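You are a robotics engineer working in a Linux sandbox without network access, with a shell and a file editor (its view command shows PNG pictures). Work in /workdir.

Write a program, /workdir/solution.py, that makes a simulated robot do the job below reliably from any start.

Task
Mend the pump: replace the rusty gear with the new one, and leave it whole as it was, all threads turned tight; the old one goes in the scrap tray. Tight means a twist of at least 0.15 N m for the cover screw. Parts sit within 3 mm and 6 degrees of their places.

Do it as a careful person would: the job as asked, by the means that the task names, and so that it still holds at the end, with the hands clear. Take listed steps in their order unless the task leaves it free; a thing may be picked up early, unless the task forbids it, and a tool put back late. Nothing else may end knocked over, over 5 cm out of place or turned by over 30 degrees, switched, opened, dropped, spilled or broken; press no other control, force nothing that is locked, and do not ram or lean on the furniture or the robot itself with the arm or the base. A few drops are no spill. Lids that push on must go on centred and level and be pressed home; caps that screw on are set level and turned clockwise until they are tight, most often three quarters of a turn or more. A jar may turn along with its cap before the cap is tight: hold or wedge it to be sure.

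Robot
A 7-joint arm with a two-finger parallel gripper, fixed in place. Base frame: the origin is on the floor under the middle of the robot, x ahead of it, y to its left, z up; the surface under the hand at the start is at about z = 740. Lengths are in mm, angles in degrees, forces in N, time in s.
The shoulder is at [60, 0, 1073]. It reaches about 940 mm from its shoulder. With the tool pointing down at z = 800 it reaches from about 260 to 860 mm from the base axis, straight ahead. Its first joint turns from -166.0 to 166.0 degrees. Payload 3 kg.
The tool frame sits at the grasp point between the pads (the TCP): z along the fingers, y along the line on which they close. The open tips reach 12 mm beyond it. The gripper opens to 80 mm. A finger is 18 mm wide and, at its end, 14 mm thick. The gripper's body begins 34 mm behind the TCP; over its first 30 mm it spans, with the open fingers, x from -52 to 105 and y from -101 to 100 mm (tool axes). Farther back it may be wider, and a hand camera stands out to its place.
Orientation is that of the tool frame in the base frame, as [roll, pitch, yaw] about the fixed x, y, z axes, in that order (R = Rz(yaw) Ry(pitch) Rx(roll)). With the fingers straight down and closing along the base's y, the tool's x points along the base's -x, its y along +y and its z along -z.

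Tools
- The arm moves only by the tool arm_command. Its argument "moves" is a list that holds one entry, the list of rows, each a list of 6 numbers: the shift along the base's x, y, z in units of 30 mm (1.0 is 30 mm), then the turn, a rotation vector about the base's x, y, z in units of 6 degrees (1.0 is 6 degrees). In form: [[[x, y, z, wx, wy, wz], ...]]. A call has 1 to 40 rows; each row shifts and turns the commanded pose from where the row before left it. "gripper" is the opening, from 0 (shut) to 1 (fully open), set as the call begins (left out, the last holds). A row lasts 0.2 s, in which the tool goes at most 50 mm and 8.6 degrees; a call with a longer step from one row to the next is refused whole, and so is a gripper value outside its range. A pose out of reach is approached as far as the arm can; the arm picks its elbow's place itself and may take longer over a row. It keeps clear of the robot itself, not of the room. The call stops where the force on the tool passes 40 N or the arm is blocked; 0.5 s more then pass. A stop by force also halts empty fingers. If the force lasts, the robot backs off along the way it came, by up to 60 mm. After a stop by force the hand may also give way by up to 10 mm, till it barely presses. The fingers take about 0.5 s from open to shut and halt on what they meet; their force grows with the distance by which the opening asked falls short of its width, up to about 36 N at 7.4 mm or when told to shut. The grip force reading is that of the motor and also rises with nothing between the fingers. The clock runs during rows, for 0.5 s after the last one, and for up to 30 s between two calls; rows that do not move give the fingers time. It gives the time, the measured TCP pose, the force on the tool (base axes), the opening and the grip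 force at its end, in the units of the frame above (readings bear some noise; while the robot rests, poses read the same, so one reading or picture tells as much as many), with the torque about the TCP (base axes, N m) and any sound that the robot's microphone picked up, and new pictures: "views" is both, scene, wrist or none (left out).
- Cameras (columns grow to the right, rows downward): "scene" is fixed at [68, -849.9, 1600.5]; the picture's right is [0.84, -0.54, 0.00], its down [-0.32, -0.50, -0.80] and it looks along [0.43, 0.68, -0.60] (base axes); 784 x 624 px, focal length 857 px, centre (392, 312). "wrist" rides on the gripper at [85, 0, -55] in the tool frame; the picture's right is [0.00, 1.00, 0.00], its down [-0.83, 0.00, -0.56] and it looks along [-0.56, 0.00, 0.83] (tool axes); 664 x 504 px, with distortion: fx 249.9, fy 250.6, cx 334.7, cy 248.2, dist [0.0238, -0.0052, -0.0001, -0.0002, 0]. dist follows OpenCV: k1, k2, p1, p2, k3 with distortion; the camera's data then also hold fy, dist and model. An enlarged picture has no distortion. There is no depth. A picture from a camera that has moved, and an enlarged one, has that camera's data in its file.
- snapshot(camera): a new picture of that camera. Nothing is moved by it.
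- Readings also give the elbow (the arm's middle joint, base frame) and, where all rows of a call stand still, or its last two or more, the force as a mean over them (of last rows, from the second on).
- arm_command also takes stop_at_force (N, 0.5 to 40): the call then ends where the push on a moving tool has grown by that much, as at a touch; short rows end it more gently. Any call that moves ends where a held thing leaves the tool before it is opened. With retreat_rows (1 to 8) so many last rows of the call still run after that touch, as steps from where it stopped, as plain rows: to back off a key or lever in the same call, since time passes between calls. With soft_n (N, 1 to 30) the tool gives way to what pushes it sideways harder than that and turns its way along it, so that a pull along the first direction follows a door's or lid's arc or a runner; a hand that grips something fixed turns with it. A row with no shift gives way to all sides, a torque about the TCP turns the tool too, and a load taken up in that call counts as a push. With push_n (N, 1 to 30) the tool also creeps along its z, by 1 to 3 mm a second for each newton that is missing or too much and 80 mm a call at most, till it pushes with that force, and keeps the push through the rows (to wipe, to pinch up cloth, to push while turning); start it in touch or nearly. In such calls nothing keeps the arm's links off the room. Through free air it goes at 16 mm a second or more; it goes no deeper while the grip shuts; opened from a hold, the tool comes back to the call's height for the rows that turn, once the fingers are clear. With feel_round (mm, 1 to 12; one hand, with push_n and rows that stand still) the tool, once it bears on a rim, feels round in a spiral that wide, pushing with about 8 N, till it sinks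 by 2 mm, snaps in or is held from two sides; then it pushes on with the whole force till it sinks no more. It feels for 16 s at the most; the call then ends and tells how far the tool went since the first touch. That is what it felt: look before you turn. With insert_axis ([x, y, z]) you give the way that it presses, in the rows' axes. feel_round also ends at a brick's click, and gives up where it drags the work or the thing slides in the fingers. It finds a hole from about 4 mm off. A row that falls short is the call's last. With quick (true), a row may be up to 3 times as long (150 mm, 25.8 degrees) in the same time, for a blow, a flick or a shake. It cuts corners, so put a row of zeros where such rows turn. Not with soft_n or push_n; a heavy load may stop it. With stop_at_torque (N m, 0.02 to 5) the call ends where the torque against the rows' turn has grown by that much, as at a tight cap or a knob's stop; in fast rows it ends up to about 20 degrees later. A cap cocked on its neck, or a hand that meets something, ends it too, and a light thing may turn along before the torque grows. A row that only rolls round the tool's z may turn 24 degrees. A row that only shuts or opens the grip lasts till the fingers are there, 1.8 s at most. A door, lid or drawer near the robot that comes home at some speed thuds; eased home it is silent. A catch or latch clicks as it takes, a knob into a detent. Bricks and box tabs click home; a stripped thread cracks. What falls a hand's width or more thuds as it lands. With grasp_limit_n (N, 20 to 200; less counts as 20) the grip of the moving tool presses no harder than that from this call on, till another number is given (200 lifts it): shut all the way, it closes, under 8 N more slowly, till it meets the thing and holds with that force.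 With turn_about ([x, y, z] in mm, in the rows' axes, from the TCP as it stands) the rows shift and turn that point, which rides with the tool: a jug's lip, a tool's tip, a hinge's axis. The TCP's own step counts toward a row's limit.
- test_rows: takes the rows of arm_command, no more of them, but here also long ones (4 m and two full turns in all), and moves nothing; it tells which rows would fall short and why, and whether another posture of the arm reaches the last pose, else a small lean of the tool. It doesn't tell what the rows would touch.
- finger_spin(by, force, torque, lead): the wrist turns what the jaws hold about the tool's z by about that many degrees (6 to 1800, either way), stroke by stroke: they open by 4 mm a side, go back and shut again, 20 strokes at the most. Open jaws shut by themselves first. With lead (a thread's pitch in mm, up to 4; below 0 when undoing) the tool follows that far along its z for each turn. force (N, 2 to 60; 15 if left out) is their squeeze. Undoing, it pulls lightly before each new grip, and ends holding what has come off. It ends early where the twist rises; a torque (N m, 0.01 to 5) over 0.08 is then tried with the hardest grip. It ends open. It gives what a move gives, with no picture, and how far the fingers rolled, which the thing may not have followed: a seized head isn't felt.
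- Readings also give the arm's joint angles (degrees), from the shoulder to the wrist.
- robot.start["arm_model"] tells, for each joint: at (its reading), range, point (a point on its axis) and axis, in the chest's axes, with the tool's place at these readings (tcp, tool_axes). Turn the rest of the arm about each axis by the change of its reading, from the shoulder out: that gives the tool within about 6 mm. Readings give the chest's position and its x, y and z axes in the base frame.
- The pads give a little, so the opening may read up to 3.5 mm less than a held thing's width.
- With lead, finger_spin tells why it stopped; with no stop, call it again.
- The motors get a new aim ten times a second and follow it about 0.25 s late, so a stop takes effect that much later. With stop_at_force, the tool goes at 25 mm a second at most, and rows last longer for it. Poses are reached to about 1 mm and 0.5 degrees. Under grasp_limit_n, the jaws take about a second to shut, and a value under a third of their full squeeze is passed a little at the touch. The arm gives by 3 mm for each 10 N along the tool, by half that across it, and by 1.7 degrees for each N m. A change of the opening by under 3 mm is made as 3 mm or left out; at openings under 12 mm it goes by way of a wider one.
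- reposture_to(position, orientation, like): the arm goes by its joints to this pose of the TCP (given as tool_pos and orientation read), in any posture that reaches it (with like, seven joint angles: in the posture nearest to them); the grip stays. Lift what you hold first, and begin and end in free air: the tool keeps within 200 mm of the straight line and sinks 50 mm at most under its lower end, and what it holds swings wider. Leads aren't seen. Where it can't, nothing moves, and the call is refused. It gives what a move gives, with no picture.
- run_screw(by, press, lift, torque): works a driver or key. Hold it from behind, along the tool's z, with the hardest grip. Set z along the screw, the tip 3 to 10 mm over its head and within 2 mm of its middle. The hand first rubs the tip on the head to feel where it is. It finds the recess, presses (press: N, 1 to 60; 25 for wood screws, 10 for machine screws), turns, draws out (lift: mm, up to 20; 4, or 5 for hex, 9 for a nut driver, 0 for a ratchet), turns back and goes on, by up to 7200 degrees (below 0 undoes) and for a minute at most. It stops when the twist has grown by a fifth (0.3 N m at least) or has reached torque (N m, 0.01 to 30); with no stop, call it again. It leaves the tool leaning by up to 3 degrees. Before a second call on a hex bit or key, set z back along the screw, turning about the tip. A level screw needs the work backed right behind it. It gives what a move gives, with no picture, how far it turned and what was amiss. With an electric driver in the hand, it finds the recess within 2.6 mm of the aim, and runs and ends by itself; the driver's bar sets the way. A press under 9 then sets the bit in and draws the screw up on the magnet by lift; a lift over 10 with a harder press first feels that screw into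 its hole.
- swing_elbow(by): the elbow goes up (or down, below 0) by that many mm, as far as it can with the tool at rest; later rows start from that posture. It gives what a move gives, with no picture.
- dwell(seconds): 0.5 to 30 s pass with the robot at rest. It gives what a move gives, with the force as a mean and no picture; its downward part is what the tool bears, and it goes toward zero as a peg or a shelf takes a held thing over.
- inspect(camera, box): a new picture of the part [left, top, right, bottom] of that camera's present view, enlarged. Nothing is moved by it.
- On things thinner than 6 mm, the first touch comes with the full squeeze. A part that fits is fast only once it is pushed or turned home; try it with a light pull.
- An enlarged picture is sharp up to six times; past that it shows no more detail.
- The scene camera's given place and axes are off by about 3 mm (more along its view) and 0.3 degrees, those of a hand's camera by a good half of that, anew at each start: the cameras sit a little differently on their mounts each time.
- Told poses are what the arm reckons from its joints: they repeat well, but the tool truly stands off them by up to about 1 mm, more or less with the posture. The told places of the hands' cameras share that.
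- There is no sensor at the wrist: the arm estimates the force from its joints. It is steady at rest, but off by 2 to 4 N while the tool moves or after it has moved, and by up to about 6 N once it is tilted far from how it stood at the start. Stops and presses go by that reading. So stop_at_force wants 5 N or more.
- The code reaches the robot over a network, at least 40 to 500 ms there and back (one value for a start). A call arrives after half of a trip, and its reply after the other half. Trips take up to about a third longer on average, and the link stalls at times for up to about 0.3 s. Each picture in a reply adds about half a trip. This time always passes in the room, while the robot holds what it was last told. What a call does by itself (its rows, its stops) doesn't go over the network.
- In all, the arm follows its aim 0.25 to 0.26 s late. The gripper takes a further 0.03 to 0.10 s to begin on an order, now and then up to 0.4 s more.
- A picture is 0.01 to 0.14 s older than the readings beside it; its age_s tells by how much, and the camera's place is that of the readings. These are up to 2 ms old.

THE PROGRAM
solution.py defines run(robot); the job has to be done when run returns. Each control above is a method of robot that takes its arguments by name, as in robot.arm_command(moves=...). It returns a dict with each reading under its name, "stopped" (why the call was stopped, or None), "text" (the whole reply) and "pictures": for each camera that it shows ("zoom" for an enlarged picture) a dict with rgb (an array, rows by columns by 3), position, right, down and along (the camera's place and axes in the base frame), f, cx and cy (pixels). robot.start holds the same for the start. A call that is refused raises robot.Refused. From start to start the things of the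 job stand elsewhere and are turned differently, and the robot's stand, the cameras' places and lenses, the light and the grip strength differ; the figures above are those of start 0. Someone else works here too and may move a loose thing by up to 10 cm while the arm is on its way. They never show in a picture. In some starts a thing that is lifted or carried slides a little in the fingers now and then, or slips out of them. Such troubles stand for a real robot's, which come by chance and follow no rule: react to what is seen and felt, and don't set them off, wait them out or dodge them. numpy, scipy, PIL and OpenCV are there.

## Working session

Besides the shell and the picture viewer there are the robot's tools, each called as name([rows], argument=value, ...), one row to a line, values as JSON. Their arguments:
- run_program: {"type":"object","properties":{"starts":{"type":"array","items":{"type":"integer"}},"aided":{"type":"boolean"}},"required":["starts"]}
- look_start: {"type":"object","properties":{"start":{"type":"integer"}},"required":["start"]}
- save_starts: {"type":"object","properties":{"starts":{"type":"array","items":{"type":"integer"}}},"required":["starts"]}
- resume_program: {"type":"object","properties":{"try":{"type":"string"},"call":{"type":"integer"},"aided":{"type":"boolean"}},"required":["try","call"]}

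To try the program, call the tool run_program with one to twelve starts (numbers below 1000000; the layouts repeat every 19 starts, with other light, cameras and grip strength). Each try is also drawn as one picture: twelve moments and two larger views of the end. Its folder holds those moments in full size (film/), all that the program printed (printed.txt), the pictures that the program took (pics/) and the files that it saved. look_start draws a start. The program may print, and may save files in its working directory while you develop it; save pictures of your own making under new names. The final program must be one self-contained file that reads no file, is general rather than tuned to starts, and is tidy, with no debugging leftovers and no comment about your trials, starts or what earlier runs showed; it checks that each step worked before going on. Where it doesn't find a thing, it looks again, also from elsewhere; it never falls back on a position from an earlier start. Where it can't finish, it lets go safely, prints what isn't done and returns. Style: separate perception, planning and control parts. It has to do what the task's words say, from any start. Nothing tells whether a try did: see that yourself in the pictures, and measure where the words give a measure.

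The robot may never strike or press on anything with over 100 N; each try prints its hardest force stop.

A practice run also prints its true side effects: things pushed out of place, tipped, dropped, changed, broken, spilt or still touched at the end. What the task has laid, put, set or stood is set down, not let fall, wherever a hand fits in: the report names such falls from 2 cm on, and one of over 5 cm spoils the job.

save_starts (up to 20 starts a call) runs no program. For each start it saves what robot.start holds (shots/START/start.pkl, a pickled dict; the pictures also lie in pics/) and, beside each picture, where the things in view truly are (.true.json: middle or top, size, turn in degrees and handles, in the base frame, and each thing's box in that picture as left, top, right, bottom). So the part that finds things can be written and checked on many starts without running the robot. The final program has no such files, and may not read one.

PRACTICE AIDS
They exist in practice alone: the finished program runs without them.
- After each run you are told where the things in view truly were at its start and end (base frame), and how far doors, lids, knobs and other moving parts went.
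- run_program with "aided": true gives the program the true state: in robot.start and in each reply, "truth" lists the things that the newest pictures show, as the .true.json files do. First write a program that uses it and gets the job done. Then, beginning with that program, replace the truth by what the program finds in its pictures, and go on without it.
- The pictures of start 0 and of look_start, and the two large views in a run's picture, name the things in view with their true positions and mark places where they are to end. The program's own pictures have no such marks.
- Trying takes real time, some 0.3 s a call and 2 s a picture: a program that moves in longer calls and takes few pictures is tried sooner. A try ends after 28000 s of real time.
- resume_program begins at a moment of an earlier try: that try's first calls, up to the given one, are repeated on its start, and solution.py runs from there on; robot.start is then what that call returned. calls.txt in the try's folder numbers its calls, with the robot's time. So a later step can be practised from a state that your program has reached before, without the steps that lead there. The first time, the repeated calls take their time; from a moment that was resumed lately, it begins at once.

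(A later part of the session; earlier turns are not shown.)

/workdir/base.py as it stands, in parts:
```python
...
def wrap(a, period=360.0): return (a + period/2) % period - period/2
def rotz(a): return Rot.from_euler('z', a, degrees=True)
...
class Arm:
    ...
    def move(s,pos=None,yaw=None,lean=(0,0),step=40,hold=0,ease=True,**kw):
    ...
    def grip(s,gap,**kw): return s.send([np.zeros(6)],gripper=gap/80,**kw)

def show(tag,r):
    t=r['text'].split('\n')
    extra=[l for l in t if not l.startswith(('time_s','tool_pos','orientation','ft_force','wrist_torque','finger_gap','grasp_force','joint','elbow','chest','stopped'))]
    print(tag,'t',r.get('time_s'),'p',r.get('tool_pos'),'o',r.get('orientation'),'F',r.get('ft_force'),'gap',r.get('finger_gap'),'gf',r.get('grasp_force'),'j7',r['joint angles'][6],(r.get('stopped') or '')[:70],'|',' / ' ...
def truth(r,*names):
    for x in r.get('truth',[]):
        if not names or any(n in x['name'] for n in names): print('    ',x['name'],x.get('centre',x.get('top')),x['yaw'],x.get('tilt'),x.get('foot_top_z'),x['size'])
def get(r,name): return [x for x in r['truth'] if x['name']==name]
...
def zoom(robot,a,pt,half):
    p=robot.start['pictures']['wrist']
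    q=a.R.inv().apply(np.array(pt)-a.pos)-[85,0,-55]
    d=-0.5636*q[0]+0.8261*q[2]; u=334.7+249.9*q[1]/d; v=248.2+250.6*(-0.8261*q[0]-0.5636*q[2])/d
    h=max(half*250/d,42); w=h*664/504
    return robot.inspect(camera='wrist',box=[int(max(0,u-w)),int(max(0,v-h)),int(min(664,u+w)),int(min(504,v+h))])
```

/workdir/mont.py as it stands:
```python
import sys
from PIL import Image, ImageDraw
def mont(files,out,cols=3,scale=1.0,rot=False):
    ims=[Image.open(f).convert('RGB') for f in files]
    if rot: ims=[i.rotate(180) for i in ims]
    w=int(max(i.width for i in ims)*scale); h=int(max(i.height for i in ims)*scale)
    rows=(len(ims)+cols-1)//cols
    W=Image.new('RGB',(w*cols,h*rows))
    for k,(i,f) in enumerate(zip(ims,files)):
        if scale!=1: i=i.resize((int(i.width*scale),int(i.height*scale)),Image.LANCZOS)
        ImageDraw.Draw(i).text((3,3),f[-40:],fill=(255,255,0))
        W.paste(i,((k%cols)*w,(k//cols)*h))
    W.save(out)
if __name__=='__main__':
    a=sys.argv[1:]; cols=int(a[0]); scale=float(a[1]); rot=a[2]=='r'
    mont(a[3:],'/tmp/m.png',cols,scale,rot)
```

run_program(starts=[0,4,19,22,3], aided=true)

```text
start 0: the program ran to its end; ended at 180 s after 166 calls; force stops 0; side effects: pump key is still touched; picture: runs/009_start0/film.png
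truly, at the start (base frame, mm): drive gear middle [608.0, 65.0, 795.0], turned -90.0 degrees; new gear middle [559.0, -94.0, 764.0], turned 97.0 degrees; pump cover middle [608.0, 50.0, 800.0], turned -90.0 degrees; cover screw middle [589.0, 89.0, 801.0], turned -90.0 degrees; cover screw middle [627.0, 89.0, 801.0], turned -90.0 degrees; cover screw middle [589.0, 11.0, 801.0], turned -90.0 degrees; cover screw middle [627.0, 11.0, 801.0], turned -90.0 degrees; pump scrap top [538.0, -220.0, 744.0], turned -90.0 degrees; yellow hex key middle [558.0, 410.0, 805.0], turned -90.0 degrees; die spring middle [803.0, 310.0, 765.0], turned -84.0 degrees
truly, at the end (base frame, mm): drive gear middle [608.0, 65.0, 795.0], turned -90.0 degrees; new gear middle [559.0, -94.0, 764.0], turned 97.0 degrees; pump cover middle [608.0, 50.0, 800.0], turned -90.0 degrees; cover screw middle [589.0, 89.0, 801.0], turned -90.0 degrees; cover screw middle [627.0, 89.0, 801.0], turned -90.0 degrees; cover screw middle [589.0, 11.0, 802.0], turned -64.0 degrees; cover screw middle [627.0, 11.0, 801.0], turned -90.0 degrees; pump scrap top [538.0, -220.0, 744.0], turned -90.0 degrees; yellow hex key middle [589.0, 11.0, 872.0], turned -147.0 degrees; scrap tray middle [538.0, -220.0, 752.0], turned -90.0 degrees; leaflet middle [945.0, -8.0, 873.0], turned -93.0 degrees
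run t 40.8 p [589.7, 10.3, 922.4] o [179.6, 0.1, -116.0] F [0.3, -0.3, 5.8] gap 17.6 gf 35.6 j7 -62.9  | turned: -59.0
KEY [(53.0, -0.07), (48.0, 0.03), (44.0, -0.16), (39.0, -0.18), (34.0, 0.04), (29.0, -0.05), (27.0, -0.04), (26.0, -0.08), (25.0, -0.03), (23.0, -0.02), (21.0, -0.13), (20.0, -0.14), (19.0, -0.18), (17.0, -0.31), (16.0, -0.17), (14.0, -0.16), (13.0, -0.11), (12.0, -0.06), (11.0, -0.09), (10.0, -0.07), (10.0, -0.03), (10.0, 0.0), (10.0, 0.08), (10.0, -0.01), (10.0, -0.03), (10.0, 0.03), (9.0, -0.01), (8.0, -0.07), (8.0, -0.01), (6.0, -0.08), (5.0, -0.05), (3.0, -0.03), (2.0, -0.02), (1.0, -0.02), (0.0, 0.05), (-2.0, 0.07), (-3.0, 0.12), (-5.0, 0.22), (-6.0, 0.2), (-7.0, 0.13), (-8.0, 0.23), (-10.0, 0.27), (-11.0, 0.34), (-13.0, 0.26), (-14.0, 0.34), (-15.0, 0.5), (-17.0, 0.62), (-18.0, 0.56), (-20.0, 0.54), (-21.0, 0.49), (-22.0, 0.66), (-24.0, 0.65), (-25.0, 0.7), (-26.0, 0.74), (-27.0, 0.71), (-29.0, 0.78)]
KEY [(25.0, -0.12), (24.0, -0.09), (23.0, -0.07), (22.0, -0.09), (20.0, -0.14), (19.0, -0.12), (17.0, -0.08), (16.0, -0.04), (15.0, -0.01), (14.0, 0.0), (12.0, -0.08), (11.0, -0.13), (10.0, -0.06), (10.0, -0.03), (10.0, -0.08), (10.0, -0.09), (10.0, -0.14), (10.0, -0.11), (10.0, -0.11), (10.0, -0.13), (9.0, -0.16), (8.0, -0.16), (7.0, -0.1), (6.0, -0.09), (5.0, -0.01), (3.0, 0.06), (2.0, 0.1), (1.0, 0.08), (-1.0, 0.08), (-2.0, 0.12), (-3.0, 0.19), (-5.0, 0.26), (-6.0, 0.29), (-7.0, 0.41), (-9.0, 0.24), (-10.0, 0.42), (-11.0, 0.4), (-13.0, 0.41), (-14.0, 0.37), (-15.0, 0.32), (-17.0, 0.39), (-18.0, 0.41), (-20.0, 0.5), (-21.0, 0.62), (-22.0, 0.59), (-24.0, 0.59), (-25.0, 0.59), (-26.0, 0.74), (-27.0, 0.8), (-29.0, 0.75)]
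KEY [(25.0, -0.03), (24.0, -0.03), (22.0, -0.04), (21.0, -0.03), (20.0, -0.15), (19.0, -0.16), (17.0, -0.09), (16.0, 0.04), (15.0, 0.03), (13.0, 0.02), (12.0, 0.01), (11.0, 0.01), (10.0, -0.02), (10.0, 0.0), (10.0, 0.08), (10.0, 0.03), (10.0, 0.06), (10.0, -0.02), (10.0, 0.03), (10.0, 0.12), (9.0, 0.12), (9.0, 0.1), (7.0, 0.25), (6.0, 0.12), (5.0, 0.11), (3.0, 0.03), (2.0, 0.14), (1.0, 0.24), (-1.0, 0.3), (-2.0, 0.27), (-3.0, 0.21), (-4.0, 0.14), (-6.0, 0.17), (-7.0, 0.25), (-9.0, 0.3), (-10.0, 0.32), (-11.0, 0.27), (-13.0, 0.36), (-14.0, 0.42), (-15.0, 0.4), (-17.0, 0.39), (-18.0, 0.47), (-20.0, 0.47), (-21.0, 0.62), (-22.0, 0.62), (-24.0, 0.58), (-25.0, 0.63), (-26.0, 0.55), (-28.0, 0.55), (-29.0, 0.56)]

start 4: the program ran to its end; ended at 113 s after 53 calls; force stops 0; side effects: none; picture: runs/009_start4/film.png
truly, at the start (base frame, mm): drive gear middle [419.0, 653.0, 795.0], turned -45.0 degrees; new gear middle [394.0, 568.0, 764.0], turned -4.0 degrees; pump cover middle [430.0, 642.0, 800.0], turned -45.0 degrees; cover screw middle [389.0, 656.0, 801.0], turned -45.0 degrees; cover screw middle [416.0, 683.0, 801.0], turned -45.0 degrees; cover screw middle [444.0, 601.0, 801.0], turned -45.0 degrees; cover screw middle [471.0, 628.0, 801.0], turned -45.0 degrees; pump scrap top [550.0, 491.0, 744.0], turned 150.0 degrees; scrap tray middle [550.0, 491.0, 752.0], turned 150.0 degrees
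truly, at the end (base frame, mm): drive gear middle [419.0, 653.0, 795.0], turned -45.0 degrees; new gear middle [394.0, 568.0, 764.0], turned -4.0 degrees; pump cover middle [430.0, 642.0, 800.0], turned -45.0 degrees; cover screw middle [389.0, 656.0, 801.0], turned -45.0 degrees; cover screw middle [444.0, 601.0, 801.0], turned -53.0 degrees; cover screw middle [471.0, 628.0, 801.0], turned -52.0 degrees; pump scrap top [550.0, 491.0, 744.0], turned 150.0 degrees; scrap tray middle [550.0, 491.0, 752.0], turned 150.0 degrees; leaflet middle [687.0, 784.0, 873.0], turned -31.0 degrees; die spring middle [384.0, 964.0, 765.0], turned -39.0 degrees; yellow hex key middle [140.0, 861.0, 805.0], turned -45.0 degrees
824.5 24 gf 25.9 undo 44.0 [(-7.0, 12.0), (-7.0, 12.2), (-7.0, 11.8)]
824.5 6 gf 26.0 undo 42.0 [(-7.0, 12.0), (-7.0, 12.2), (-7.0, 11.8)]
823.3 24 gf 25.9 undo -7.0 [(-7.0, 12.2), (-7.0, 12.3), (-7.0, 12.0)]
823.3 6 gf 25.6 undo -7.0 [(-7.0, 12.2), (-7.0, 12.2), (-8.0, 12.0)]
824.5 24 gf 26.2 undo 44.0 [(-7.0, 12.0), (-7.0, 12.2), (-7.0, 11.8)]
824.5 6 gf 26.2 undo 42.0 [(-6.0, 12.0), (-7.0, 12.2), (-7.0, 11.8)]
823.3 24 gf 25.7 undo -7.0 [(-7.0, 12.2), (-7.0, 12.3), (-7.0, 12.0)]
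823.3 6 gf 26.0 undo -7.0 [(-7.0, 12.2), (-7.0, 12.2), (-7.0, 12.0)]

start 19: the program ran to its end; ended at 112 s after 53 calls; force stops 0; side effects: none; picture: runs/009_start19/film.png
truly, at the start (base frame, mm): drive gear middle [608.0, 65.0, 795.0], turned -90.0 degrees; new gear middle [559.0, -94.0, 764.0], turned 97.0 degrees; pump cover middle [608.0, 50.0, 800.0], turned -90.0 degrees; cover screw middle [589.0, 89.0, 801.0], turned -90.0 degrees; cover screw middle [627.0, 89.0, 801.0], turned -90.0 degrees; cover screw middle [589.0, 11.0, 801.0], turned -90.0 degrees; cover screw middle [627.0, 11.0, 801.0], turned -90.0 degrees; pump scrap top [538.0, -220.0, 744.0], turned -90.0 degrees; scrap tray middle [538.0, -220.0, 752.0], turned -90.0 degrees
truly, at the end (base frame, mm): drive gear middle [608.0, 65.0, 795.0], turned -90.0 degrees; new gear middle [559.0, -94.0, 764.0], turned 97.0 degrees; pump cover middle [608.0, 50.0, 800.0], turned -90.0 degrees; cover screw middle [589.0, 89.0, 801.0], turned -90.0 degrees; cover screw middle [627.0, 89.0, 801.0], turned -90.0 degrees; cover screw middle [589.0, 11.0, 801.0], turned -98.0 degrees; cover screw middle [627.0, 11.0, 801.0], turned -99.0 degrees; pump scrap top [538.0, -220.0, 744.0], turned -90.0 degrees; scrap tray middle [538.0, -220.0, 752.0], turned -90.0 degrees; leaflet middle [945.0, -8.0, 873.0], turned -93.0 degrees; die spring middle [803.0, 310.0, 765.0], turned -84.0 degrees; yellow hex key middle [558.0, 410.0, 805.0], turned -90.0 degrees
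824.5 24 gf 28.6 undo 41.0 [(-3.0, 12.0), (-4.0, 12.3), (-4.0, 11.8)]
824.5 6 gf 28.8 undo 43.0 [(-7.0, 11.8), (-8.0, 12.0), (-8.0, 11.8)]
823.3 24 gf 29.2 undo -8.0 [(-8.0, 12.3), (-8.0, 12.3), (-8.0, 12.3)]
823.3 6 gf 28.9 undo -8.0 [(-8.0, 12.3), (-8.0, 12.3), (-8.0, 12.0)]
824.5 24 gf 29.2 undo 44.0 [(-8.0, 11.8), (-8.0, 12.0), (-8.0, 11.8)]
824.5 6 gf 29.0 undo -8.0 [(-8.0, 12.0), (-8.0, 12.3), (-8.0, 12.0)]
823.3 24 gf 29.1 undo -8.0 [(-8.0, 12.3), (-8.0, 12.3), (-8.0, 12.0)]
823.3 6 gf 28.8 undo -8.0 [(-8.0, 12.3), (-8.0, 12.3), (-9.0, 12.3)]

start 22: the program ran to its end; ended at 126 s after 53 calls; force stops 0; side effects: none; picture: runs/009_start22/film.png
truly, at the start (base frame, mm): drive gear middle [419.0, 441.0, 795.0], turned -45.0 degrees; new gear middle [539.0, 429.0, 764.0], turned 62.0 degrees; pump cover middle [430.0, 430.0, 800.0], turned -45.0 degrees; cover screw middle [389.0, 444.0, 801.0], turned -45.0 degrees; cover screw middle [416.0, 471.0, 801.0], turned -45.0 degrees; cover screw middle [444.0, 389.0, 801.0], turned -45.0 degrees; cover screw middle [471.0, 416.0, 801.0], turned -45.0 degrees; pump scrap top [529.0, 280.0, 744.0], turned -133.0 degrees; scrap tray middle [529.0, 280.0, 752.0], turned -133.0 degrees; leaflet middle [632.0, 548.0, 873.0], turned -46.0 degrees
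truly, at the end (base frame, mm): drive gear middle [419.0, 441.0, 795.0], turned -45.0 degrees; new gear middle [539.0, 429.0, 764.0], turned 62.0 degrees; pump cover middle [430.0, 430.0, 800.0], turned -45.0 degrees; cover screw middle [389.0, 444.0, 801.0], turned -45.0 degrees; cover screw middle [444.0, 389.0, 801.0], turned -49.0 degrees; cover screw middle [471.0, 416.0, 801.0], turned -56.0 degrees; pump scrap top [529.0, 280.0, 744.0], turned -133.0 degrees; scrap tray middle [529.0, 280.0, 752.0], turned -133.0 degrees; leaflet middle [632.0, 548.0, 873.0], turned -46.0 degrees; die spring middle [384.0, 752.0, 765.0], turned -39.0 degrees; yellow hex key middle [140.0, 649.0, 805.0], turned -45.0 degrees
824.5 24 gf 30.6 undo 43.0 [(-6.0, 12.1), (-6.0, 12.1), (-6.0, 11.9)]
824.5 6 gf 31.0 undo 24.0 [(-3.0, 12.1), (-3.0, 12.1), (-4.0, 11.9)]
823.3 24 gf 31.1 undo 38.0 [(-6.0, 12.1), (-6.0, 12.3), (-7.0, 12.1)]
823.3 6 gf 31.0 undo 26.0 [(-3.0, 12.1), (-4.0, 12.3), (-5.0, 11.9)]
824.5 24 gf 31.2 undo 45.0 [(-9.0, 11.7), (-10.0, 12.1), (-10.0, 11.9)]
824.5 6 gf 30.6 undo -10.0 [(-10.0, 11.7), (-11.0, 12.1), (-11.0, 11.9)]
823.3 24 gf 31.5 undo -11.0 [(-11.0, 12.1), (-11.0, 12.3), (-11.0, 12.1)]
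823.3 6 gf 31.2 undo -10.0 [(-11.0, 12.1), (-11.0, 12.3), (-11.0, 12.1)]

start 3: the program ran to its end; ended at 118 s after 53 calls; force stops 0; side effects: none; picture: runs/009_start3/film.png
truly, at the start (base frame, mm): drive gear middle [419.0, 441.0, 795.0], turned -45.0 degrees; new gear middle [539.0, 429.0, 764.0], turned 62.0 degrees; pump cover middle [430.0, 430.0, 800.0], turned -45.0 degrees; cover screw middle [389.0, 444.0, 801.0], turned -45.0 degrees; cover screw middle [416.0, 471.0, 801.0], turned -45.0 degrees; cover screw middle [444.0, 389.0, 801.0], turned -45.0 degrees; cover screw middle [471.0, 416.0, 801.0], turned -45.0 degrees; pump scrap top [529.0, 280.0, 744.0], turned -133.0 degrees; scrap tray middle [529.0, 280.0, 752.0], turned -133.0 degrees
truly, at the end (base frame, mm): drive gear middle [419.0, 441.0, 795.0], turned -45.0 degrees; new gear middle [539.0, 429.0, 764.0], turned 62.0 degrees; pump cover middle [430.0, 430.0, 800.0], turned -45.0 degrees; cover screw middle [389.0, 444.0, 801.0], turned -45.0 degrees; cover screw middle [416.0, 471.0, 801.0], turned -45.0 degrees; cover screw middle [444.0, 389.0, 801.0], turned -66.0 degrees; cover screw middle [471.0, 416.0, 801.0], turned -67.0 degrees; pump scrap top [529.0, 280.0, 744.0], turned -133.0 degrees; scrap tray middle [529.0, 280.0, 752.0], turned -133.0 degrees; leaflet middle [632.0, 548.0, 873.0], turned -46.0 degrees; die spring middle [384.0, 752.0, 765.0], turned -39.0 degrees
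824.5 24 gf 45.1 undo 45.0 [(-19.0, 10.8), (-19.0, 11.8), (-20.0, 11.8)]
824.5 6 gf 45.1 undo -19.0 [(-20.0, 11.5), (-20.0, 11.8), (-20.0, 12.1)]
823.3 24 gf 45.6 undo -20.0 [(-20.0, 11.5), (-20.0, 12.1), (-20.0, 12.1)]
823.3 6 gf 45.7 undo -20.0 [(-20.0, 11.5), (-21.0, 11.8), (-21.0, 12.1)]
824.5 24 gf 45.0 undo 45.0 [(-19.0, 10.8), (-20.0, 11.5), (-20.0, 11.8)]
824.5 6 gf 44.9 undo -19.0 [(-20.0, 10.8), (-21.0, 11.5), (-21.0, 11.8)]
823.3 24 gf 45.4 undo -21.0 [(-21.0, 11.5), (-21.0, 12.1), (-21.0, 12.1)]
823.3 6 gf 44.9 undo -21.0 [(-21.0, 11.5), (-22.0, 12.1), (-22.0, 12.1)]
```

```bash
cd /workdir; ls; cat base.py; echo ------; tail -n +1 solution.py | sed -n '150,400p'; ls runs | head -80
```

```text
base.py
mont.py
pics
runs
shots
solution.py
start0
import numpy as np, cv2, pickle
from scipy.spatial.transform import Rotation as Rot

DOWN = Rot.from_euler('xyz',[180,0,180],degrees=True)
def wrap(a, period=360.0): return (a + period/2) % period - period/2
def rotz(a): return Rot.from_euler('z', a, degrees=True)
def attitude(yaw, lean=(0,0)):
    return Rot.from_rotvec([lean[0],lean[1],0],degrees=True)*rotz(yaw)*DOWN

class Arm:
    def __init__(s, robot):
        s.robot=robot; s.yaw=0.0; s.take(robot.start)
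    def take(s, r):
        s.last=r
        s.pos=np.array(r['tool_pos'],float)
        s.R=Rot.from_euler('xyz',r['orientation'],degrees=True)
        z=s.R.apply([0,0,1.]); ax=np.cross([0,0,-1.],z); n=np.linalg.norm(ax)
        v=ax/max(n,1e-9)*np.degrees(np.arctan2(n,-z[2])); s.lean=v[:2]
        m=(Rot.from_rotvec(v,degrees=True).inv()*s.R*DOWN.inv()).as_matrix()
        s.yaw+=wrap(np.degrees(np.arctan2(m[1,0],m[0,0]))-s.yaw)
        s.gap=r['finger_gap']; s.force=np.array(r.get('mean force',r['ft_force'])); s.j7=r['joint angles'][6]
        return r
    def send(s, rows, turn=0.0, **kw):
        r=s.robot.arm_command(moves=[[list(map(float,x)) for x in rows]],**kw)
        s.yaw+=turn
        return s.take(r)
    def move(s,pos=None,yaw=None,lean=(0,0),step=40,hold=0,ease=True,**kw):
        pos=s.pos if pos is None else np.array(pos,float); yaw=s.yaw if yaw is None else yaw; lean=np.array(lean,float)
        k=1.5 if ease else 1
        n=max(1,int(np.ceil(k*np.linalg.norm(pos-s.pos)/step)),int(np.ceil(k*np.hypot(yaw-s.yaw,np.linalg.norm(lean-s.lean))/8.3)))
        u=np.linspace(0,1,n+1)
        if ease: u=u*u*(3-2*u)
        P=s.pos+u[:,None]*(pos-s.pos); Y=s.yaw+u*(yaw-s.yaw)
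        R=[attitude(y,s.lean+t*(lean-s.lean)) for y,t in zip(Y,u)]
        rows=[np.r_[(P[i+1]-P[i])/30,(R[i+1]*R[i].inv()).as_rotvec(degrees=True)/6] for i in range(n)]+[np.zeros(6)]*hold
        Y=np.r_[Y,[yaw]*hold]
        for i in range(0,len(rows),40):
            j=min(i+40,len(rows))
            r=s.send(rows[i:j],Y[j]-Y[i],**kw)
            if r['stopped']: break
        return r
    def settle(s,pos,yaw=None,lean=(0,0),tol=0.35,**kw):
        yaw=s.yaw if yaw is None else yaw
        r=s.move(pos,yaw,lean,**kw); e=[]
        for _ in range(3):
            e.append(np.round(s.pos-pos,1).tolist())
            if np.linalg.norm(s.pos-pos)<tol or r['stopped']: break
            r=s.move(pos,yaw,lean)
        print('   settle',e,np.round(s.pos-pos,1))
        return r
    def roll(s,deg,shift=(0,0,0),wait=0,rate=24,**kw):
        n=int(np.ceil(abs(deg)/rate))
        rows=[np.zeros(6)]*wait+[np.r_[np.array(shift)/n/30,0,0,deg/n/6]]*n
        return s.send(rows,deg,**kw)
    def grip(s,gap,**kw): return s.send([np.zeros(6)],gripper=gap/80,**kw)

def show(tag,r):
    t=r['text'].split('\n')
    extra=[l for l in t if not l.startswith(('time_s','tool_pos','orientation','ft_force','wrist_torque','finger_gap','grasp_force','joint','elbow','chest','stopped'))]
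    print(tag,'t',r.get('time_s'),'p',r.get('tool_pos'),'o',r.get('orientation'),'F',r.get('ft_force'),'gap',r.get('finger_gap'),'gf',r.get('grasp_force'),'j7',r['joint angles'][6],(r.get('stopped') or '')[:70],'|',' / '.join(extra))
def truth(r,*names):
    for x in r.get('truth',[]):
        if not names or any(n in x['name'] for n in names): print('    ',x['name'],x.get('centre',x.get('top')),x['yaw'],x.get('tilt'),x.get('foot_top_z'),x['size'])
def get(r,name): return [x for x in r['truth'] if x['name']==name]
def pumpframe(r):
    d=get(r,'drive gear')[0]; th=d['yaw']+90
    C=np.mean([x['centre'] for x in get(r,'cover screw')],0) if len(get(r,'cover screw'))==4 else np.array(get(r,'pump cover')[0]['centre'],float); C[2]=0
    return (lambda x,y,z: C+rotz(th).apply([x,y,z])), th
def zoom(robot,a,pt,half):
    p=robot.start['pictures']['wrist']
    q=a.R.inv().apply(np.array(pt)-a.pos)-[85,0,-55]
    d=-0.5636*q[0]+0.8261*q[2]; u=334.7+249.9*q[1]/d; v=248.2+250.6*(-0.8261*q[0]-0.5636*q[2])/d
    h=max(half*250/d,42); w=h*664/504
    return robot.inspect(camera='wrist',box=[int(max(0,u-w)),int(max(0,v-h)),int(min(664,u+w)),int(min(504,v+h))])
------
002_start0
003_start0
004_start0
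005_start0
005_start1
005_start2
005_start3
006_start0
006_start1
006_start3
006_start5
007_start19
007_start20
007_start21
007_start22
007_start23
007_start24
007_start25
007_start26
007_start27
007_start28
007_start29
007_start30
008_start0
008_start19
008_start4
009_start0
009_start19
009_start22
009_start3
009_start4
```

View /workdir/start0/pics/000_scene.png

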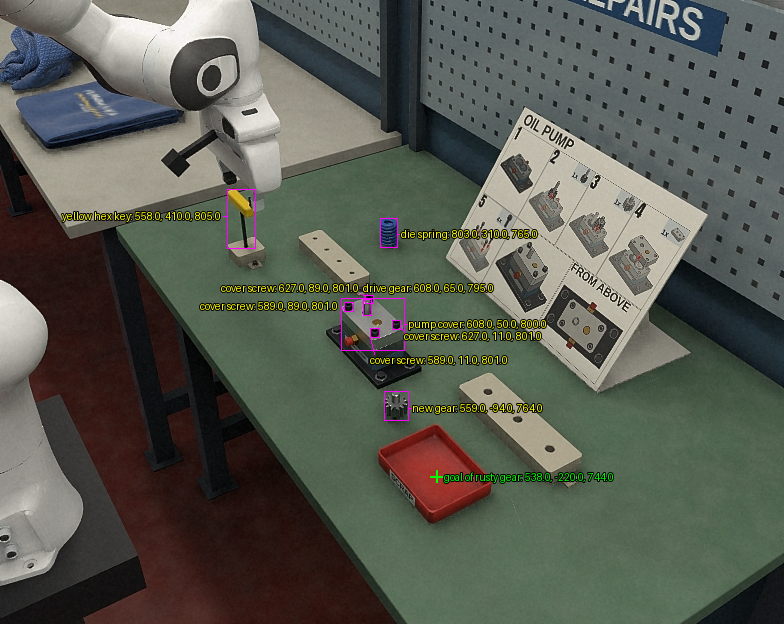

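```bash
cd /workdir; tail -8 runs/008_start19/calls.txt | cut -c1-300; tail -20 runs/008_start19/printed.txt | cut -c1-260; tail -8 runs/008_start4/calls.txt | cut -c1-200;  tail -12 runs/008_start4/printed.txt | cut -c1-260; cat solution.py | sed -n '70,200p'
```

```text
127 252.1 s arm_command
128 252.9 s arm_command
129 254.5 s arm_command
130 255.3 s arm_command
131 256.1 s arm_command
132 256.9 s arm_command
133 257.9 s arm_command
134 261.2 s arm_command
     cover screw [627.0, 11.0, 806.0] -48.0 0 [790.0, 823.0] [13.0, 13.0, 33.0]
     pump scrap [538.0, -220.0, 744.0] -90.0 None None [124.0, 94.0]
     scrap tray [538.0, -220.0, 752.0] -90.0 0 [740.0, 765.0] [130.0, 100.0, 25.0]
     die spring [803.0, 310.0, 765.0] -84.0 0 [740.0, 790.0] [32.0, 32.0, 50.0]
     leaflet [945.0, -8.0, 873.0] -93.0 0 [740.0, 1005.0] [420.0, 193.0, 265.0]
     yellow hex key [558.0, 410.0, 805.0] -90.0 0 [746.0, 864.0] [80.0, 18.0, 118.0]
lift t 261.2 p [607.7, 50.2, 865.7] o [-179.9, 0.4, -89.9] F [0.3, 1.9, -0.9] gap 58.0 gf 29.3 j7 -67.7  | 
     drive gear [608.0, 66.0, 795.0] -90.0 0 [758.0, 832.0] [35.0, 35.0, 74.0]
     new gear [559.0, -94.0, 764.0] 97.0 0 [740.0, 788.0] [35.0, 35.0, 48.0]
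     pump cover [608.0, 51.0, 859.0] -90.0 0 [849.0, 870.0] [100.0, 58.0, 21.0]
     cover screw [589.0, 90.0, 860.0] 7.0 0 [844.0, 877.0] [13.0, 13.0, 33.0]
     cover screw [627.0, 89.0, 860.0] 0.0 0 [844.0, 877.0] [13.0, 13.0, 33.0]
     cover screw [590.0, 12.0, 860.0] -23.0 0 [844.0, 877.0] [13.0, 13.0, 33.0]
     cover screw [627.0, 11.0, 860.0] -48.0 0 [844.0, 877.0] [13.0, 13.0, 33.0]
     rusty gear [608.0, 35.0, 782.0] -75.0 0 [758.0, 806.0] [35.0, 35.0, 48.0]
     pump scrap [538.0, -220.0, 744.0] -90.0 None None [124.0, 94.0]
     scrap tray [538.0, -220.0, 752.0] -90.0 0 [740.0, 765.0] [130.0, 100.0, 25.0]
     leaflet [945.0, -8.0, 873.0] -93.0 0 [740.0, 1005.0] [420.0, 193.0, 265.0]
     die spring [803.0, 310.0, 765.0] -84.0 0 [740.0, 790.0] [32.0, 32.0, 50.0]
     yellow hex key [558.0, 410.0, 805.0] -90.0 0 [746.0, 864.0] [80.0, 18.0, 118.0]
128 258.5 s arm_command
129 259.3 s arm_command
130 260.9 s arm_command
131 261.7 s arm_command
132 262.5 s arm_command
133 263.3 s arm_command
134 264.8 s arm_command
135 268.1 s arm_command
     new gear [394.0, 568.0, 764.0] -4.0 0 [740.0, 788.0] [35.0, 35.0, 48.0]
     pump cover [431.0, 643.0, 859.0] -45.0 0 [849.0, 869.0] [100.0, 58.0, 21.0]
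     cover screw [390.0, 657.0, 860.0] 80.0 0 [844.0, 877.0] [13.0, 13.0, 33.0]
     cover screw [417.0, 684.0, 860.0] 68.0 0 [844.0, 877.0] [13.0, 13.0, 33.0]
     cover screw [445.0, 603.0, 860.0] -11.0 0 [844.0, 877.0] [13.0, 13.0, 33.0]
     cover screw [472.0, 629.0, 860.0] -13.0 0 [844.0, 877.0] [13.0, 13.0, 33.0]
     rusty gear [440.0, 631.0, 782.0] -30.0 0 [758.0, 806.0] [35.0, 35.0, 48.0]
     pump scrap [550.0, 491.0, 744.0] 150.0 None None [124.0, 94.0]
     scrap tray [550.0, 491.0, 752.0] 150.0 0 [740.0, 765.0] [130.0, 100.0, 25.0]
     leaflet [687.0, 784.0, 873.0] -31.0 0 [740.0, 1005.0] [420.0, 193.0, 265.0]
     die spring [384.0, 964.0, 765.0] -39.0 0 [740.0, 790.0] [32.0, 32.0, 50.0]
     yellow hex key [140.0, 861.0, 805.0] -45.0 0 [746.0, 864.0] [80.0, 18.0, 118.0]
    p=robot.start['pictures']['wrist']
    q=a.R.inv().apply(np.array(pt)-a.pos)-[85,0,-55]
    d=-0.5636*q[0]+0.8261*q[2]; u=334.7+249.9*q[1]/d; v=248.2+250.6*(-0.8261*q[0]-0.5636*q[2])/d
    h=max(half*250/d,42); w=h*664/504
    return robot.inspect(camera='wrist',box=[int(max(0,u-w)),int(max(0,v-h)),int(min(664,u+w)),int(min(504,v+h))])
def run(robot):
    a=Arm(robot)
    P,th=pumpframe(robot.start)
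    def scr(r,c=P(-19,-39,801)):
        s=min(get(r,'cover screw'),key=lambda x:np.linalg.norm(np.array(x['centre'])-c)); return s['yaw']-(th-90)
    if np.linalg.norm(np.array(robot.start['tool_pos'])-[484.6, 207.2, 998.2])<3:
        r=a.move(P(-50,360,920),th+90,gripper=0.5,views='wrist')
        r=a.move(P(-50,360,855)); a.grip(0)
        r=a.move(P(-50,360,960),step=20)
        r=a.move(P(-19,-39,960),views='wrist')
        r=a.move(P(-19,-39,932))
        r=a.take(robot.run_screw(by=-60,press=10,lift=0)); show('run',r)
        for rep in range(3):
            out=[]
            for k in range(60):
                r=a.roll(-(5 if scr(r)>32 else 1.5)); out.append((scr(r),r['wrist_torque'][2]))
                if scr(r)<-28: break
            print('KEY',out)
            r=a.roll(75,rate=8)
    else:
        a.move(P(0,0,900),th+120,gripper=18/80,views='wrist')
        for (sx,sy) in [(-19,-39),(19,-39)]:
            c=P(sx,sy,801)
            a.move(P(sx,sy,850),th+120)
            for z,rate in [(824.5,24),(824.5,6),(823.3,24),(823.3,6)]:
                a.move(P(sx,sy,z),th+120,step=8); 
                r=a.roll(45,wait=3,gripper=0,rate=8); u=scr(r,c); o=[]
                for k in range(3):
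                    r=a.roll(-72,rate=rate); o.append((scr(r,c),r['finger_gap']))
                print(z,rate,'gf',r['grasp_force'],'undo',u,o)
                a.roll(171,wait=2,gripper=18/80)
            a.move(P(sx,sy,850))
```

```bash
cd /workdir; python3 -c "
import json,glob
for s in range(19):
    t=json.load(open(glob.glob(f'shots/{s}/pics/*scene.true.json')[0]))
    if s==0: print(json.dumps(t)[:2500])
"; ls shots/0/pics
```

```text
{"time_s": 0.0, "things": [{"name": "drive gear", "centre": [608.0, 65.0, 795.0], "size": [35.0, 35.0, 74.0], "yaw": -90.0, "tilt": 0, "foot_top_z": [758.0, 832.0], "box": [363, 299, 371, 315]}, {"name": "new gear", "centre": [559.0, -94.0, 764.0], "size": [35.0, 35.0, 48.0], "yaw": 97.0, "tilt": 0, "foot_top_z": [740.0, 788.0], "box": [384, 391, 408, 420]}, {"name": "pump cover", "centre": [608.0, 50.0, 800.0], "size": [100.0, 58.0, 21.0], "yaw": -90.0, "tilt": 0, "foot_top_z": [790.0, 811.0], "box": [341, 298, 404, 350]}, {"name": "cover screw", "centre": [589.0, 89.0, 801.0], "size": [13.0, 13.0, 33.0], "yaw": -90.0, "tilt": 0, "foot_top_z": [785.0, 818.0], "box": [344, 302, 353, 311]}, {"name": "cover screw", "centre": [627.0, 89.0, 801.0], "size": [13.0, 13.0, 33.0], "yaw": -90.0, "tilt": 0, "foot_top_z": [785.0, 818.0], "box": [365, 295, 373, 303]}, {"name": "cover screw", "centre": [589.0, 11.0, 801.0], "size": [13.0, 13.0, 33.0], "yaw": -90.0, "tilt": 0, "foot_top_z": [785.0, 818.0], "box": [370, 328, 379, 337]}, {"name": "cover screw", "centre": [627.0, 11.0, 801.0], "size": [13.0, 13.0, 33.0], "yaw": -90.0, "tilt": 0, "foot_top_z": [785.0, 818.0], "box": [392, 320, 400, 329]}, {"name": "pump scrap", "top": [538.0, -220.0, 744.0], "size": [124.0, 94.0], "yaw": -90.0}, {"name": "yellow hex key", "centre": [558.0, 410.0, 805.0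], "size": [80.0, 18.0, 118.0], "yaw": -90.0, "tilt": 0, "foot_top_z": [746.0, 864.0], "box": [227, 189, 255, 248]}, {"name": "die spring", "centre": [803.0, 310.0, 765.0], "size": [32.0, 32.0, 50.0], "yaw": -84.0, "tilt": 0, "foot_top_z": [740.0, 790.0], "box": [380, 218, 397, 247]}]}
000_scene.json
000_scene.png
000_scene.true.json
000_wrist.json
000_wrist.png
000_wrist.true.json
```

```bash
cd /workdir; sed -i "/p=robot.start\['pictures'\]\['wrist'\]/d" base.py; cat base.py > solution.py; cat >> solution.py <<'EOF'
def run(robot):
    a=Arm(robot)
    r=a.move(views='both')
    th=get(r,'drive gear')[0]['yaw']+90
    C=(np.array(get(r,'drive gear')[0]['centre'])+get(r,'rusty gear')[0]['centre'])/2; C[2]=0
    P=lambda x,y,z: C+rotz(th).apply([x,y,z])
    a.yaw=th+90+wrap(a.yaw-th-90)
    spot=P(-120,40,0) if th==0 else P(-120,-60,0)
    spot=P(-110,60,0) if th==0 else P(0,110,0)
    r=a.move(spot+[0,0,866],views='wrist'); show('over',r)
    r=a.move(spot+[0,0,775]); show('low',r)
    r=a.move(spot+[0,0,754],step=3,stop_at_force=8,ease=False,views='wrist'); show('down',r); truth(r,'cover')
    a.grip(72)
    r=a.move(spot+[0,0,880],views='wrist'); truth(r,'cover')
    r=a.move(P(0,0,880),th,views='wrist')
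    r=a.move(P(30,0,860),th,views='wrist'); zoom(robot,a,P(0,0,790),60)
    r=a.move(P(85,0,850),th,views='wrist'); zoom(robot,a,P(0,0,790),60)
    r=a.move(P(0,-15,850),th+90,gripper=24/80,views='wrist'); zoom(robot,a,P(0,0,790),60)
    r=a.move(P(0,-15,804),step=15); show('at',r); zoom(robot,a,P(0,0,790),45)
    r=a.grip(0); show('grip',r)
    r=a.move(P(0,-15,850),step=5,ease=False,stop_at_force=15,views='wrist'); show('lift',r); truth(r,'gear'); zoom(robot,a,a.pos-[0,0,25],50)
    T=np.array(get(r,'pump scrap')[0]['top'])
    r=a.move([T[0],T[1],850],views='wrist'); truth(r,'gear')
    r=a.move([T[0],T[1],798]); r=a.move([T[0],T[1],785],step=3,stop_at_force=6,ease=False); show('tray',r)
    a.grip(30)
    r=a.move([T[0],T[1],870],views='wrist'); truth(r,'gear')
    r=a.move(P(30,0,860),th,views='wrist'); zoom(robot,a,P(0,0,790),60)
    r=a.move(P(85,0,850),th,views='wrist'); zoom(robot,a,P(0,0,790),60)
    r=a.move(P(0,-15,850),th+90,views='both'); zoom(robot,a,P(0,0,790),60)
EOF
```

```text
(no output)
```

resume_program(try="008_start19", call=134, aided=true)

```text
start 19: the program ran to its end; ended at 305 s after 29 calls; force stops 0; side effects: none; picture: runs/010_start19/film.png
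truly, at the start (base frame, mm): drive gear middle [608.0, 65.0, 795.0], turned -90.0 degrees; new gear middle [559.0, -94.0, 764.0], turned 97.0 degrees; pump cover middle [608.0, 50.0, 800.0], turned -90.0 degrees; cover screw middle [589.0, 89.0, 801.0], turned -90.0 degrees; cover screw middle [627.0, 89.0, 801.0], turned -90.0 degrees; cover screw middle [589.0, 11.0, 801.0], turned -90.0 degrees; cover screw middle [627.0, 11.0, 801.0], turned -90.0 degrees; pump scrap top [538.0, -220.0, 744.0], turned -90.0 degrees; scrap tray middle [538.0, -220.0, 752.0], turned -90.0 degrees
truly, at the end (base frame, mm): drive gear middle [608.0, 66.0, 795.0], turned -90.0 degrees; new gear middle [559.0, -94.0, 764.0], turned 97.0 degrees; pump cover middle [499.0, 111.0, 750.0], turned -90.0 degrees; cover screw middle [479.0, 150.0, 756.0], turned 7.0 degrees; cover screw middle [517.0, 150.0, 756.0], turned 0.0 degrees; cover screw middle [480.0, 72.0, 756.0], turned -23.0 degrees; cover screw middle [518.0, 72.0, 756.0], turned -48.0 degrees; rusty gear middle [539.0, -220.0, 768.0], turned -75.0 degrees; pump scrap top [538.0, -220.0, 744.0], turned -90.0 degrees; scrap tray middle [538.0, -220.0, 752.0], turned -90.0 degrees; leaflet middle [945.0, -8.0, 873.0], turned -93.0 degrees; die spring middle [803.0, 310.0, 765.0], turned -84.0 degrees; yellow hex key middle [558.0, 410.0, 805.0], turned -90.0 degrees
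over t 263.8 p [497.7, 110.6, 865.8] o [-180.0, -0.4, -90.0] F [0.7, 1.1, -2.4] gap 58.0 gf 29.2 j7 -64.3  | 
low t 265.2 p [497.8, 111.1, 775.0] o [-179.9, 0.3, -89.9] F [-0.3, 1.8, -2.0] gap 58.0 gf 29.0 j7 -46.0  | 
down t 267.9 p [498.5, 109.7, 756.7] o [180.0, 0.1, -89.9] F [-1.7, 0.8, -2.0] gap 58.0 gf 28.9 j7 -43.6 stopped in row 8: the force on the tool changed by as much as was aske | 
     pump cover [499.0, 111.0, 750.0] -90.0 0 [740.0, 761.0] [100.0, 58.0, 21.0]
     cover screw [479.0, 150.0, 756.0] 7.0 0 [740.0, 773.0] [13.0, 13.0, 33.0]
     cover screw [517.0, 150.0, 756.0] 0.0 0 [740.0, 773.0] [13.0, 13.0, 33.0]
     cover screw [480.0, 72.0, 756.0] -23.0 0 [740.0, 773.0] [13.0, 13.0, 33.0]
     cover screw [518.0, 72.0, 756.0] -48.0 0 [740.0, 773.0] [13.0, 13.0, 33.0]
     pump cover [499.0, 111.0, 750.0] -90.0 0 [740.0, 761.0] [100.0, 58.0, 21.0]
     cover screw [479.0, 150.0, 756.0] 7.0 0 [740.0, 773.0] [13.0, 13.0, 33.0]
     cover screw [517.0, 150.0, 756.0] 0.0 0 [740.0, 773.0] [13.0, 13.0, 33.0]
     cover screw [480.0, 72.0, 756.0] -23.0 0 [740.0, 773.0] [13.0, 13.0, 33.0]
     cover screw [518.0, 72.0, 756.0] -48.0 0 [740.0, 773.0] [13.0, 13.0, 33.0]
at t 283.4 p [607.9, 35.4, 803.6] o [179.8, -0.1, -89.9] F [-1.2, 2.4, 1.4] gap 24.4 gf 0.1 j7 -59.4  | 
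grip t 284.5 p [607.8, 35.5, 803.7] o [179.8, -0.1, -89.9] F [-0.3, 2.7, 1.2] gap 11.5 gf 28.9 j7 -59.4  | mean force: [-0.53, 2.55, 1.37]
lift t 287.1 p [607.6, 35.3, 849.9] o [179.8, -0.1, -89.9] F [-0.2, 1.6, 0.4] gap 11.5 gf 28.7 j7 -63.5  | 
     drive gear [608.0, 66.0, 795.0] -90.0 0 [758.0, 832.0] [35.0, 35.0, 74.0]
     new gear [559.0, -94.0, 764.0] 97.0 0 [740.0, 788.0] [35.0, 35.0, 48.0]
     rusty gear [607.0, 35.0, 828.0] -75.0 0 [804.0, 852.0] [35.0, 35.0, 48.0]
     drive gear [608.0, 66.0, 795.0] -90.0 0 [758.0, 832.0] [35.0, 35.0, 74.0]
     new gear [559.0, -94.0, 764.0] 97.0 0 [740.0, 788.0] [35.0, 35.0, 48.0]
     rusty gear [538.0, -220.0, 828.0] -75.0 0 [804.0, 852.0] [35.0, 35.0, 48.0]
tray t 292.9 p [539.0, -220.0, 789.7] o [-179.7, 0.2, -89.9] F [1.3, 1.4, 2.7] gap 11.5 gf 29.4 j7 -87.9 stopped in row 5: the force on the tool changed by as much as was aske | 
     drive gear [608.0, 66.0, 795.0] -90.0 0 [758.0, 832.0] [35.0, 35.0, 74.0]
     new gear [559.0, -94.0, 764.0] 97.0 0 [740.0, 788.0] [35.0, 35.0, 48.0]
     rusty gear [539.0, -220.0, 768.0] -75.0 0 [744.0, 792.0] [35.0, 35.0, 48.0]
```

```bash
cd /workdir; ls runs/010_start19/pics/*.png | tail -22; python3 mont.py 3 0.8 r $(ls runs/010_start19/pics/*zoom.png | tail -9)
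```

```text
runs/010_start19/pics/167_wrist.png
runs/010_start19/pics/169_wrist.png
runs/010_start19/pics/171_wrist.png
runs/010_start19/pics/172_wrist.png
runs/010_start19/pics/173_wrist.png
runs/010_start19/pics/175_zoom.png
runs/010_start19/pics/176_wrist.png
runs/010_start19/pics/177_zoom.png
runs/010_start19/pics/178_wrist.png
runs/010_start19/pics/179_zoom.png
runs/010_start19/pics/181_zoom.png
runs/010_start19/pics/183_wrist.png
runs/010_start19/pics/184_zoom.png
runs/010_start19/pics/185_wrist.png
runs/010_start19/pics/190_wrist.png
runs/010_start19/pics/191_wrist.png
runs/010_start19/pics/192_zoom.png
runs/010_start19/pics/193_wrist.png
runs/010_start19/pics/194_zoom.png
runs/010_start19/pics/195_scene.png
runs/010_start19/pics/195_wrist.png
runs/010_start19/pics/196_zoom.png
```

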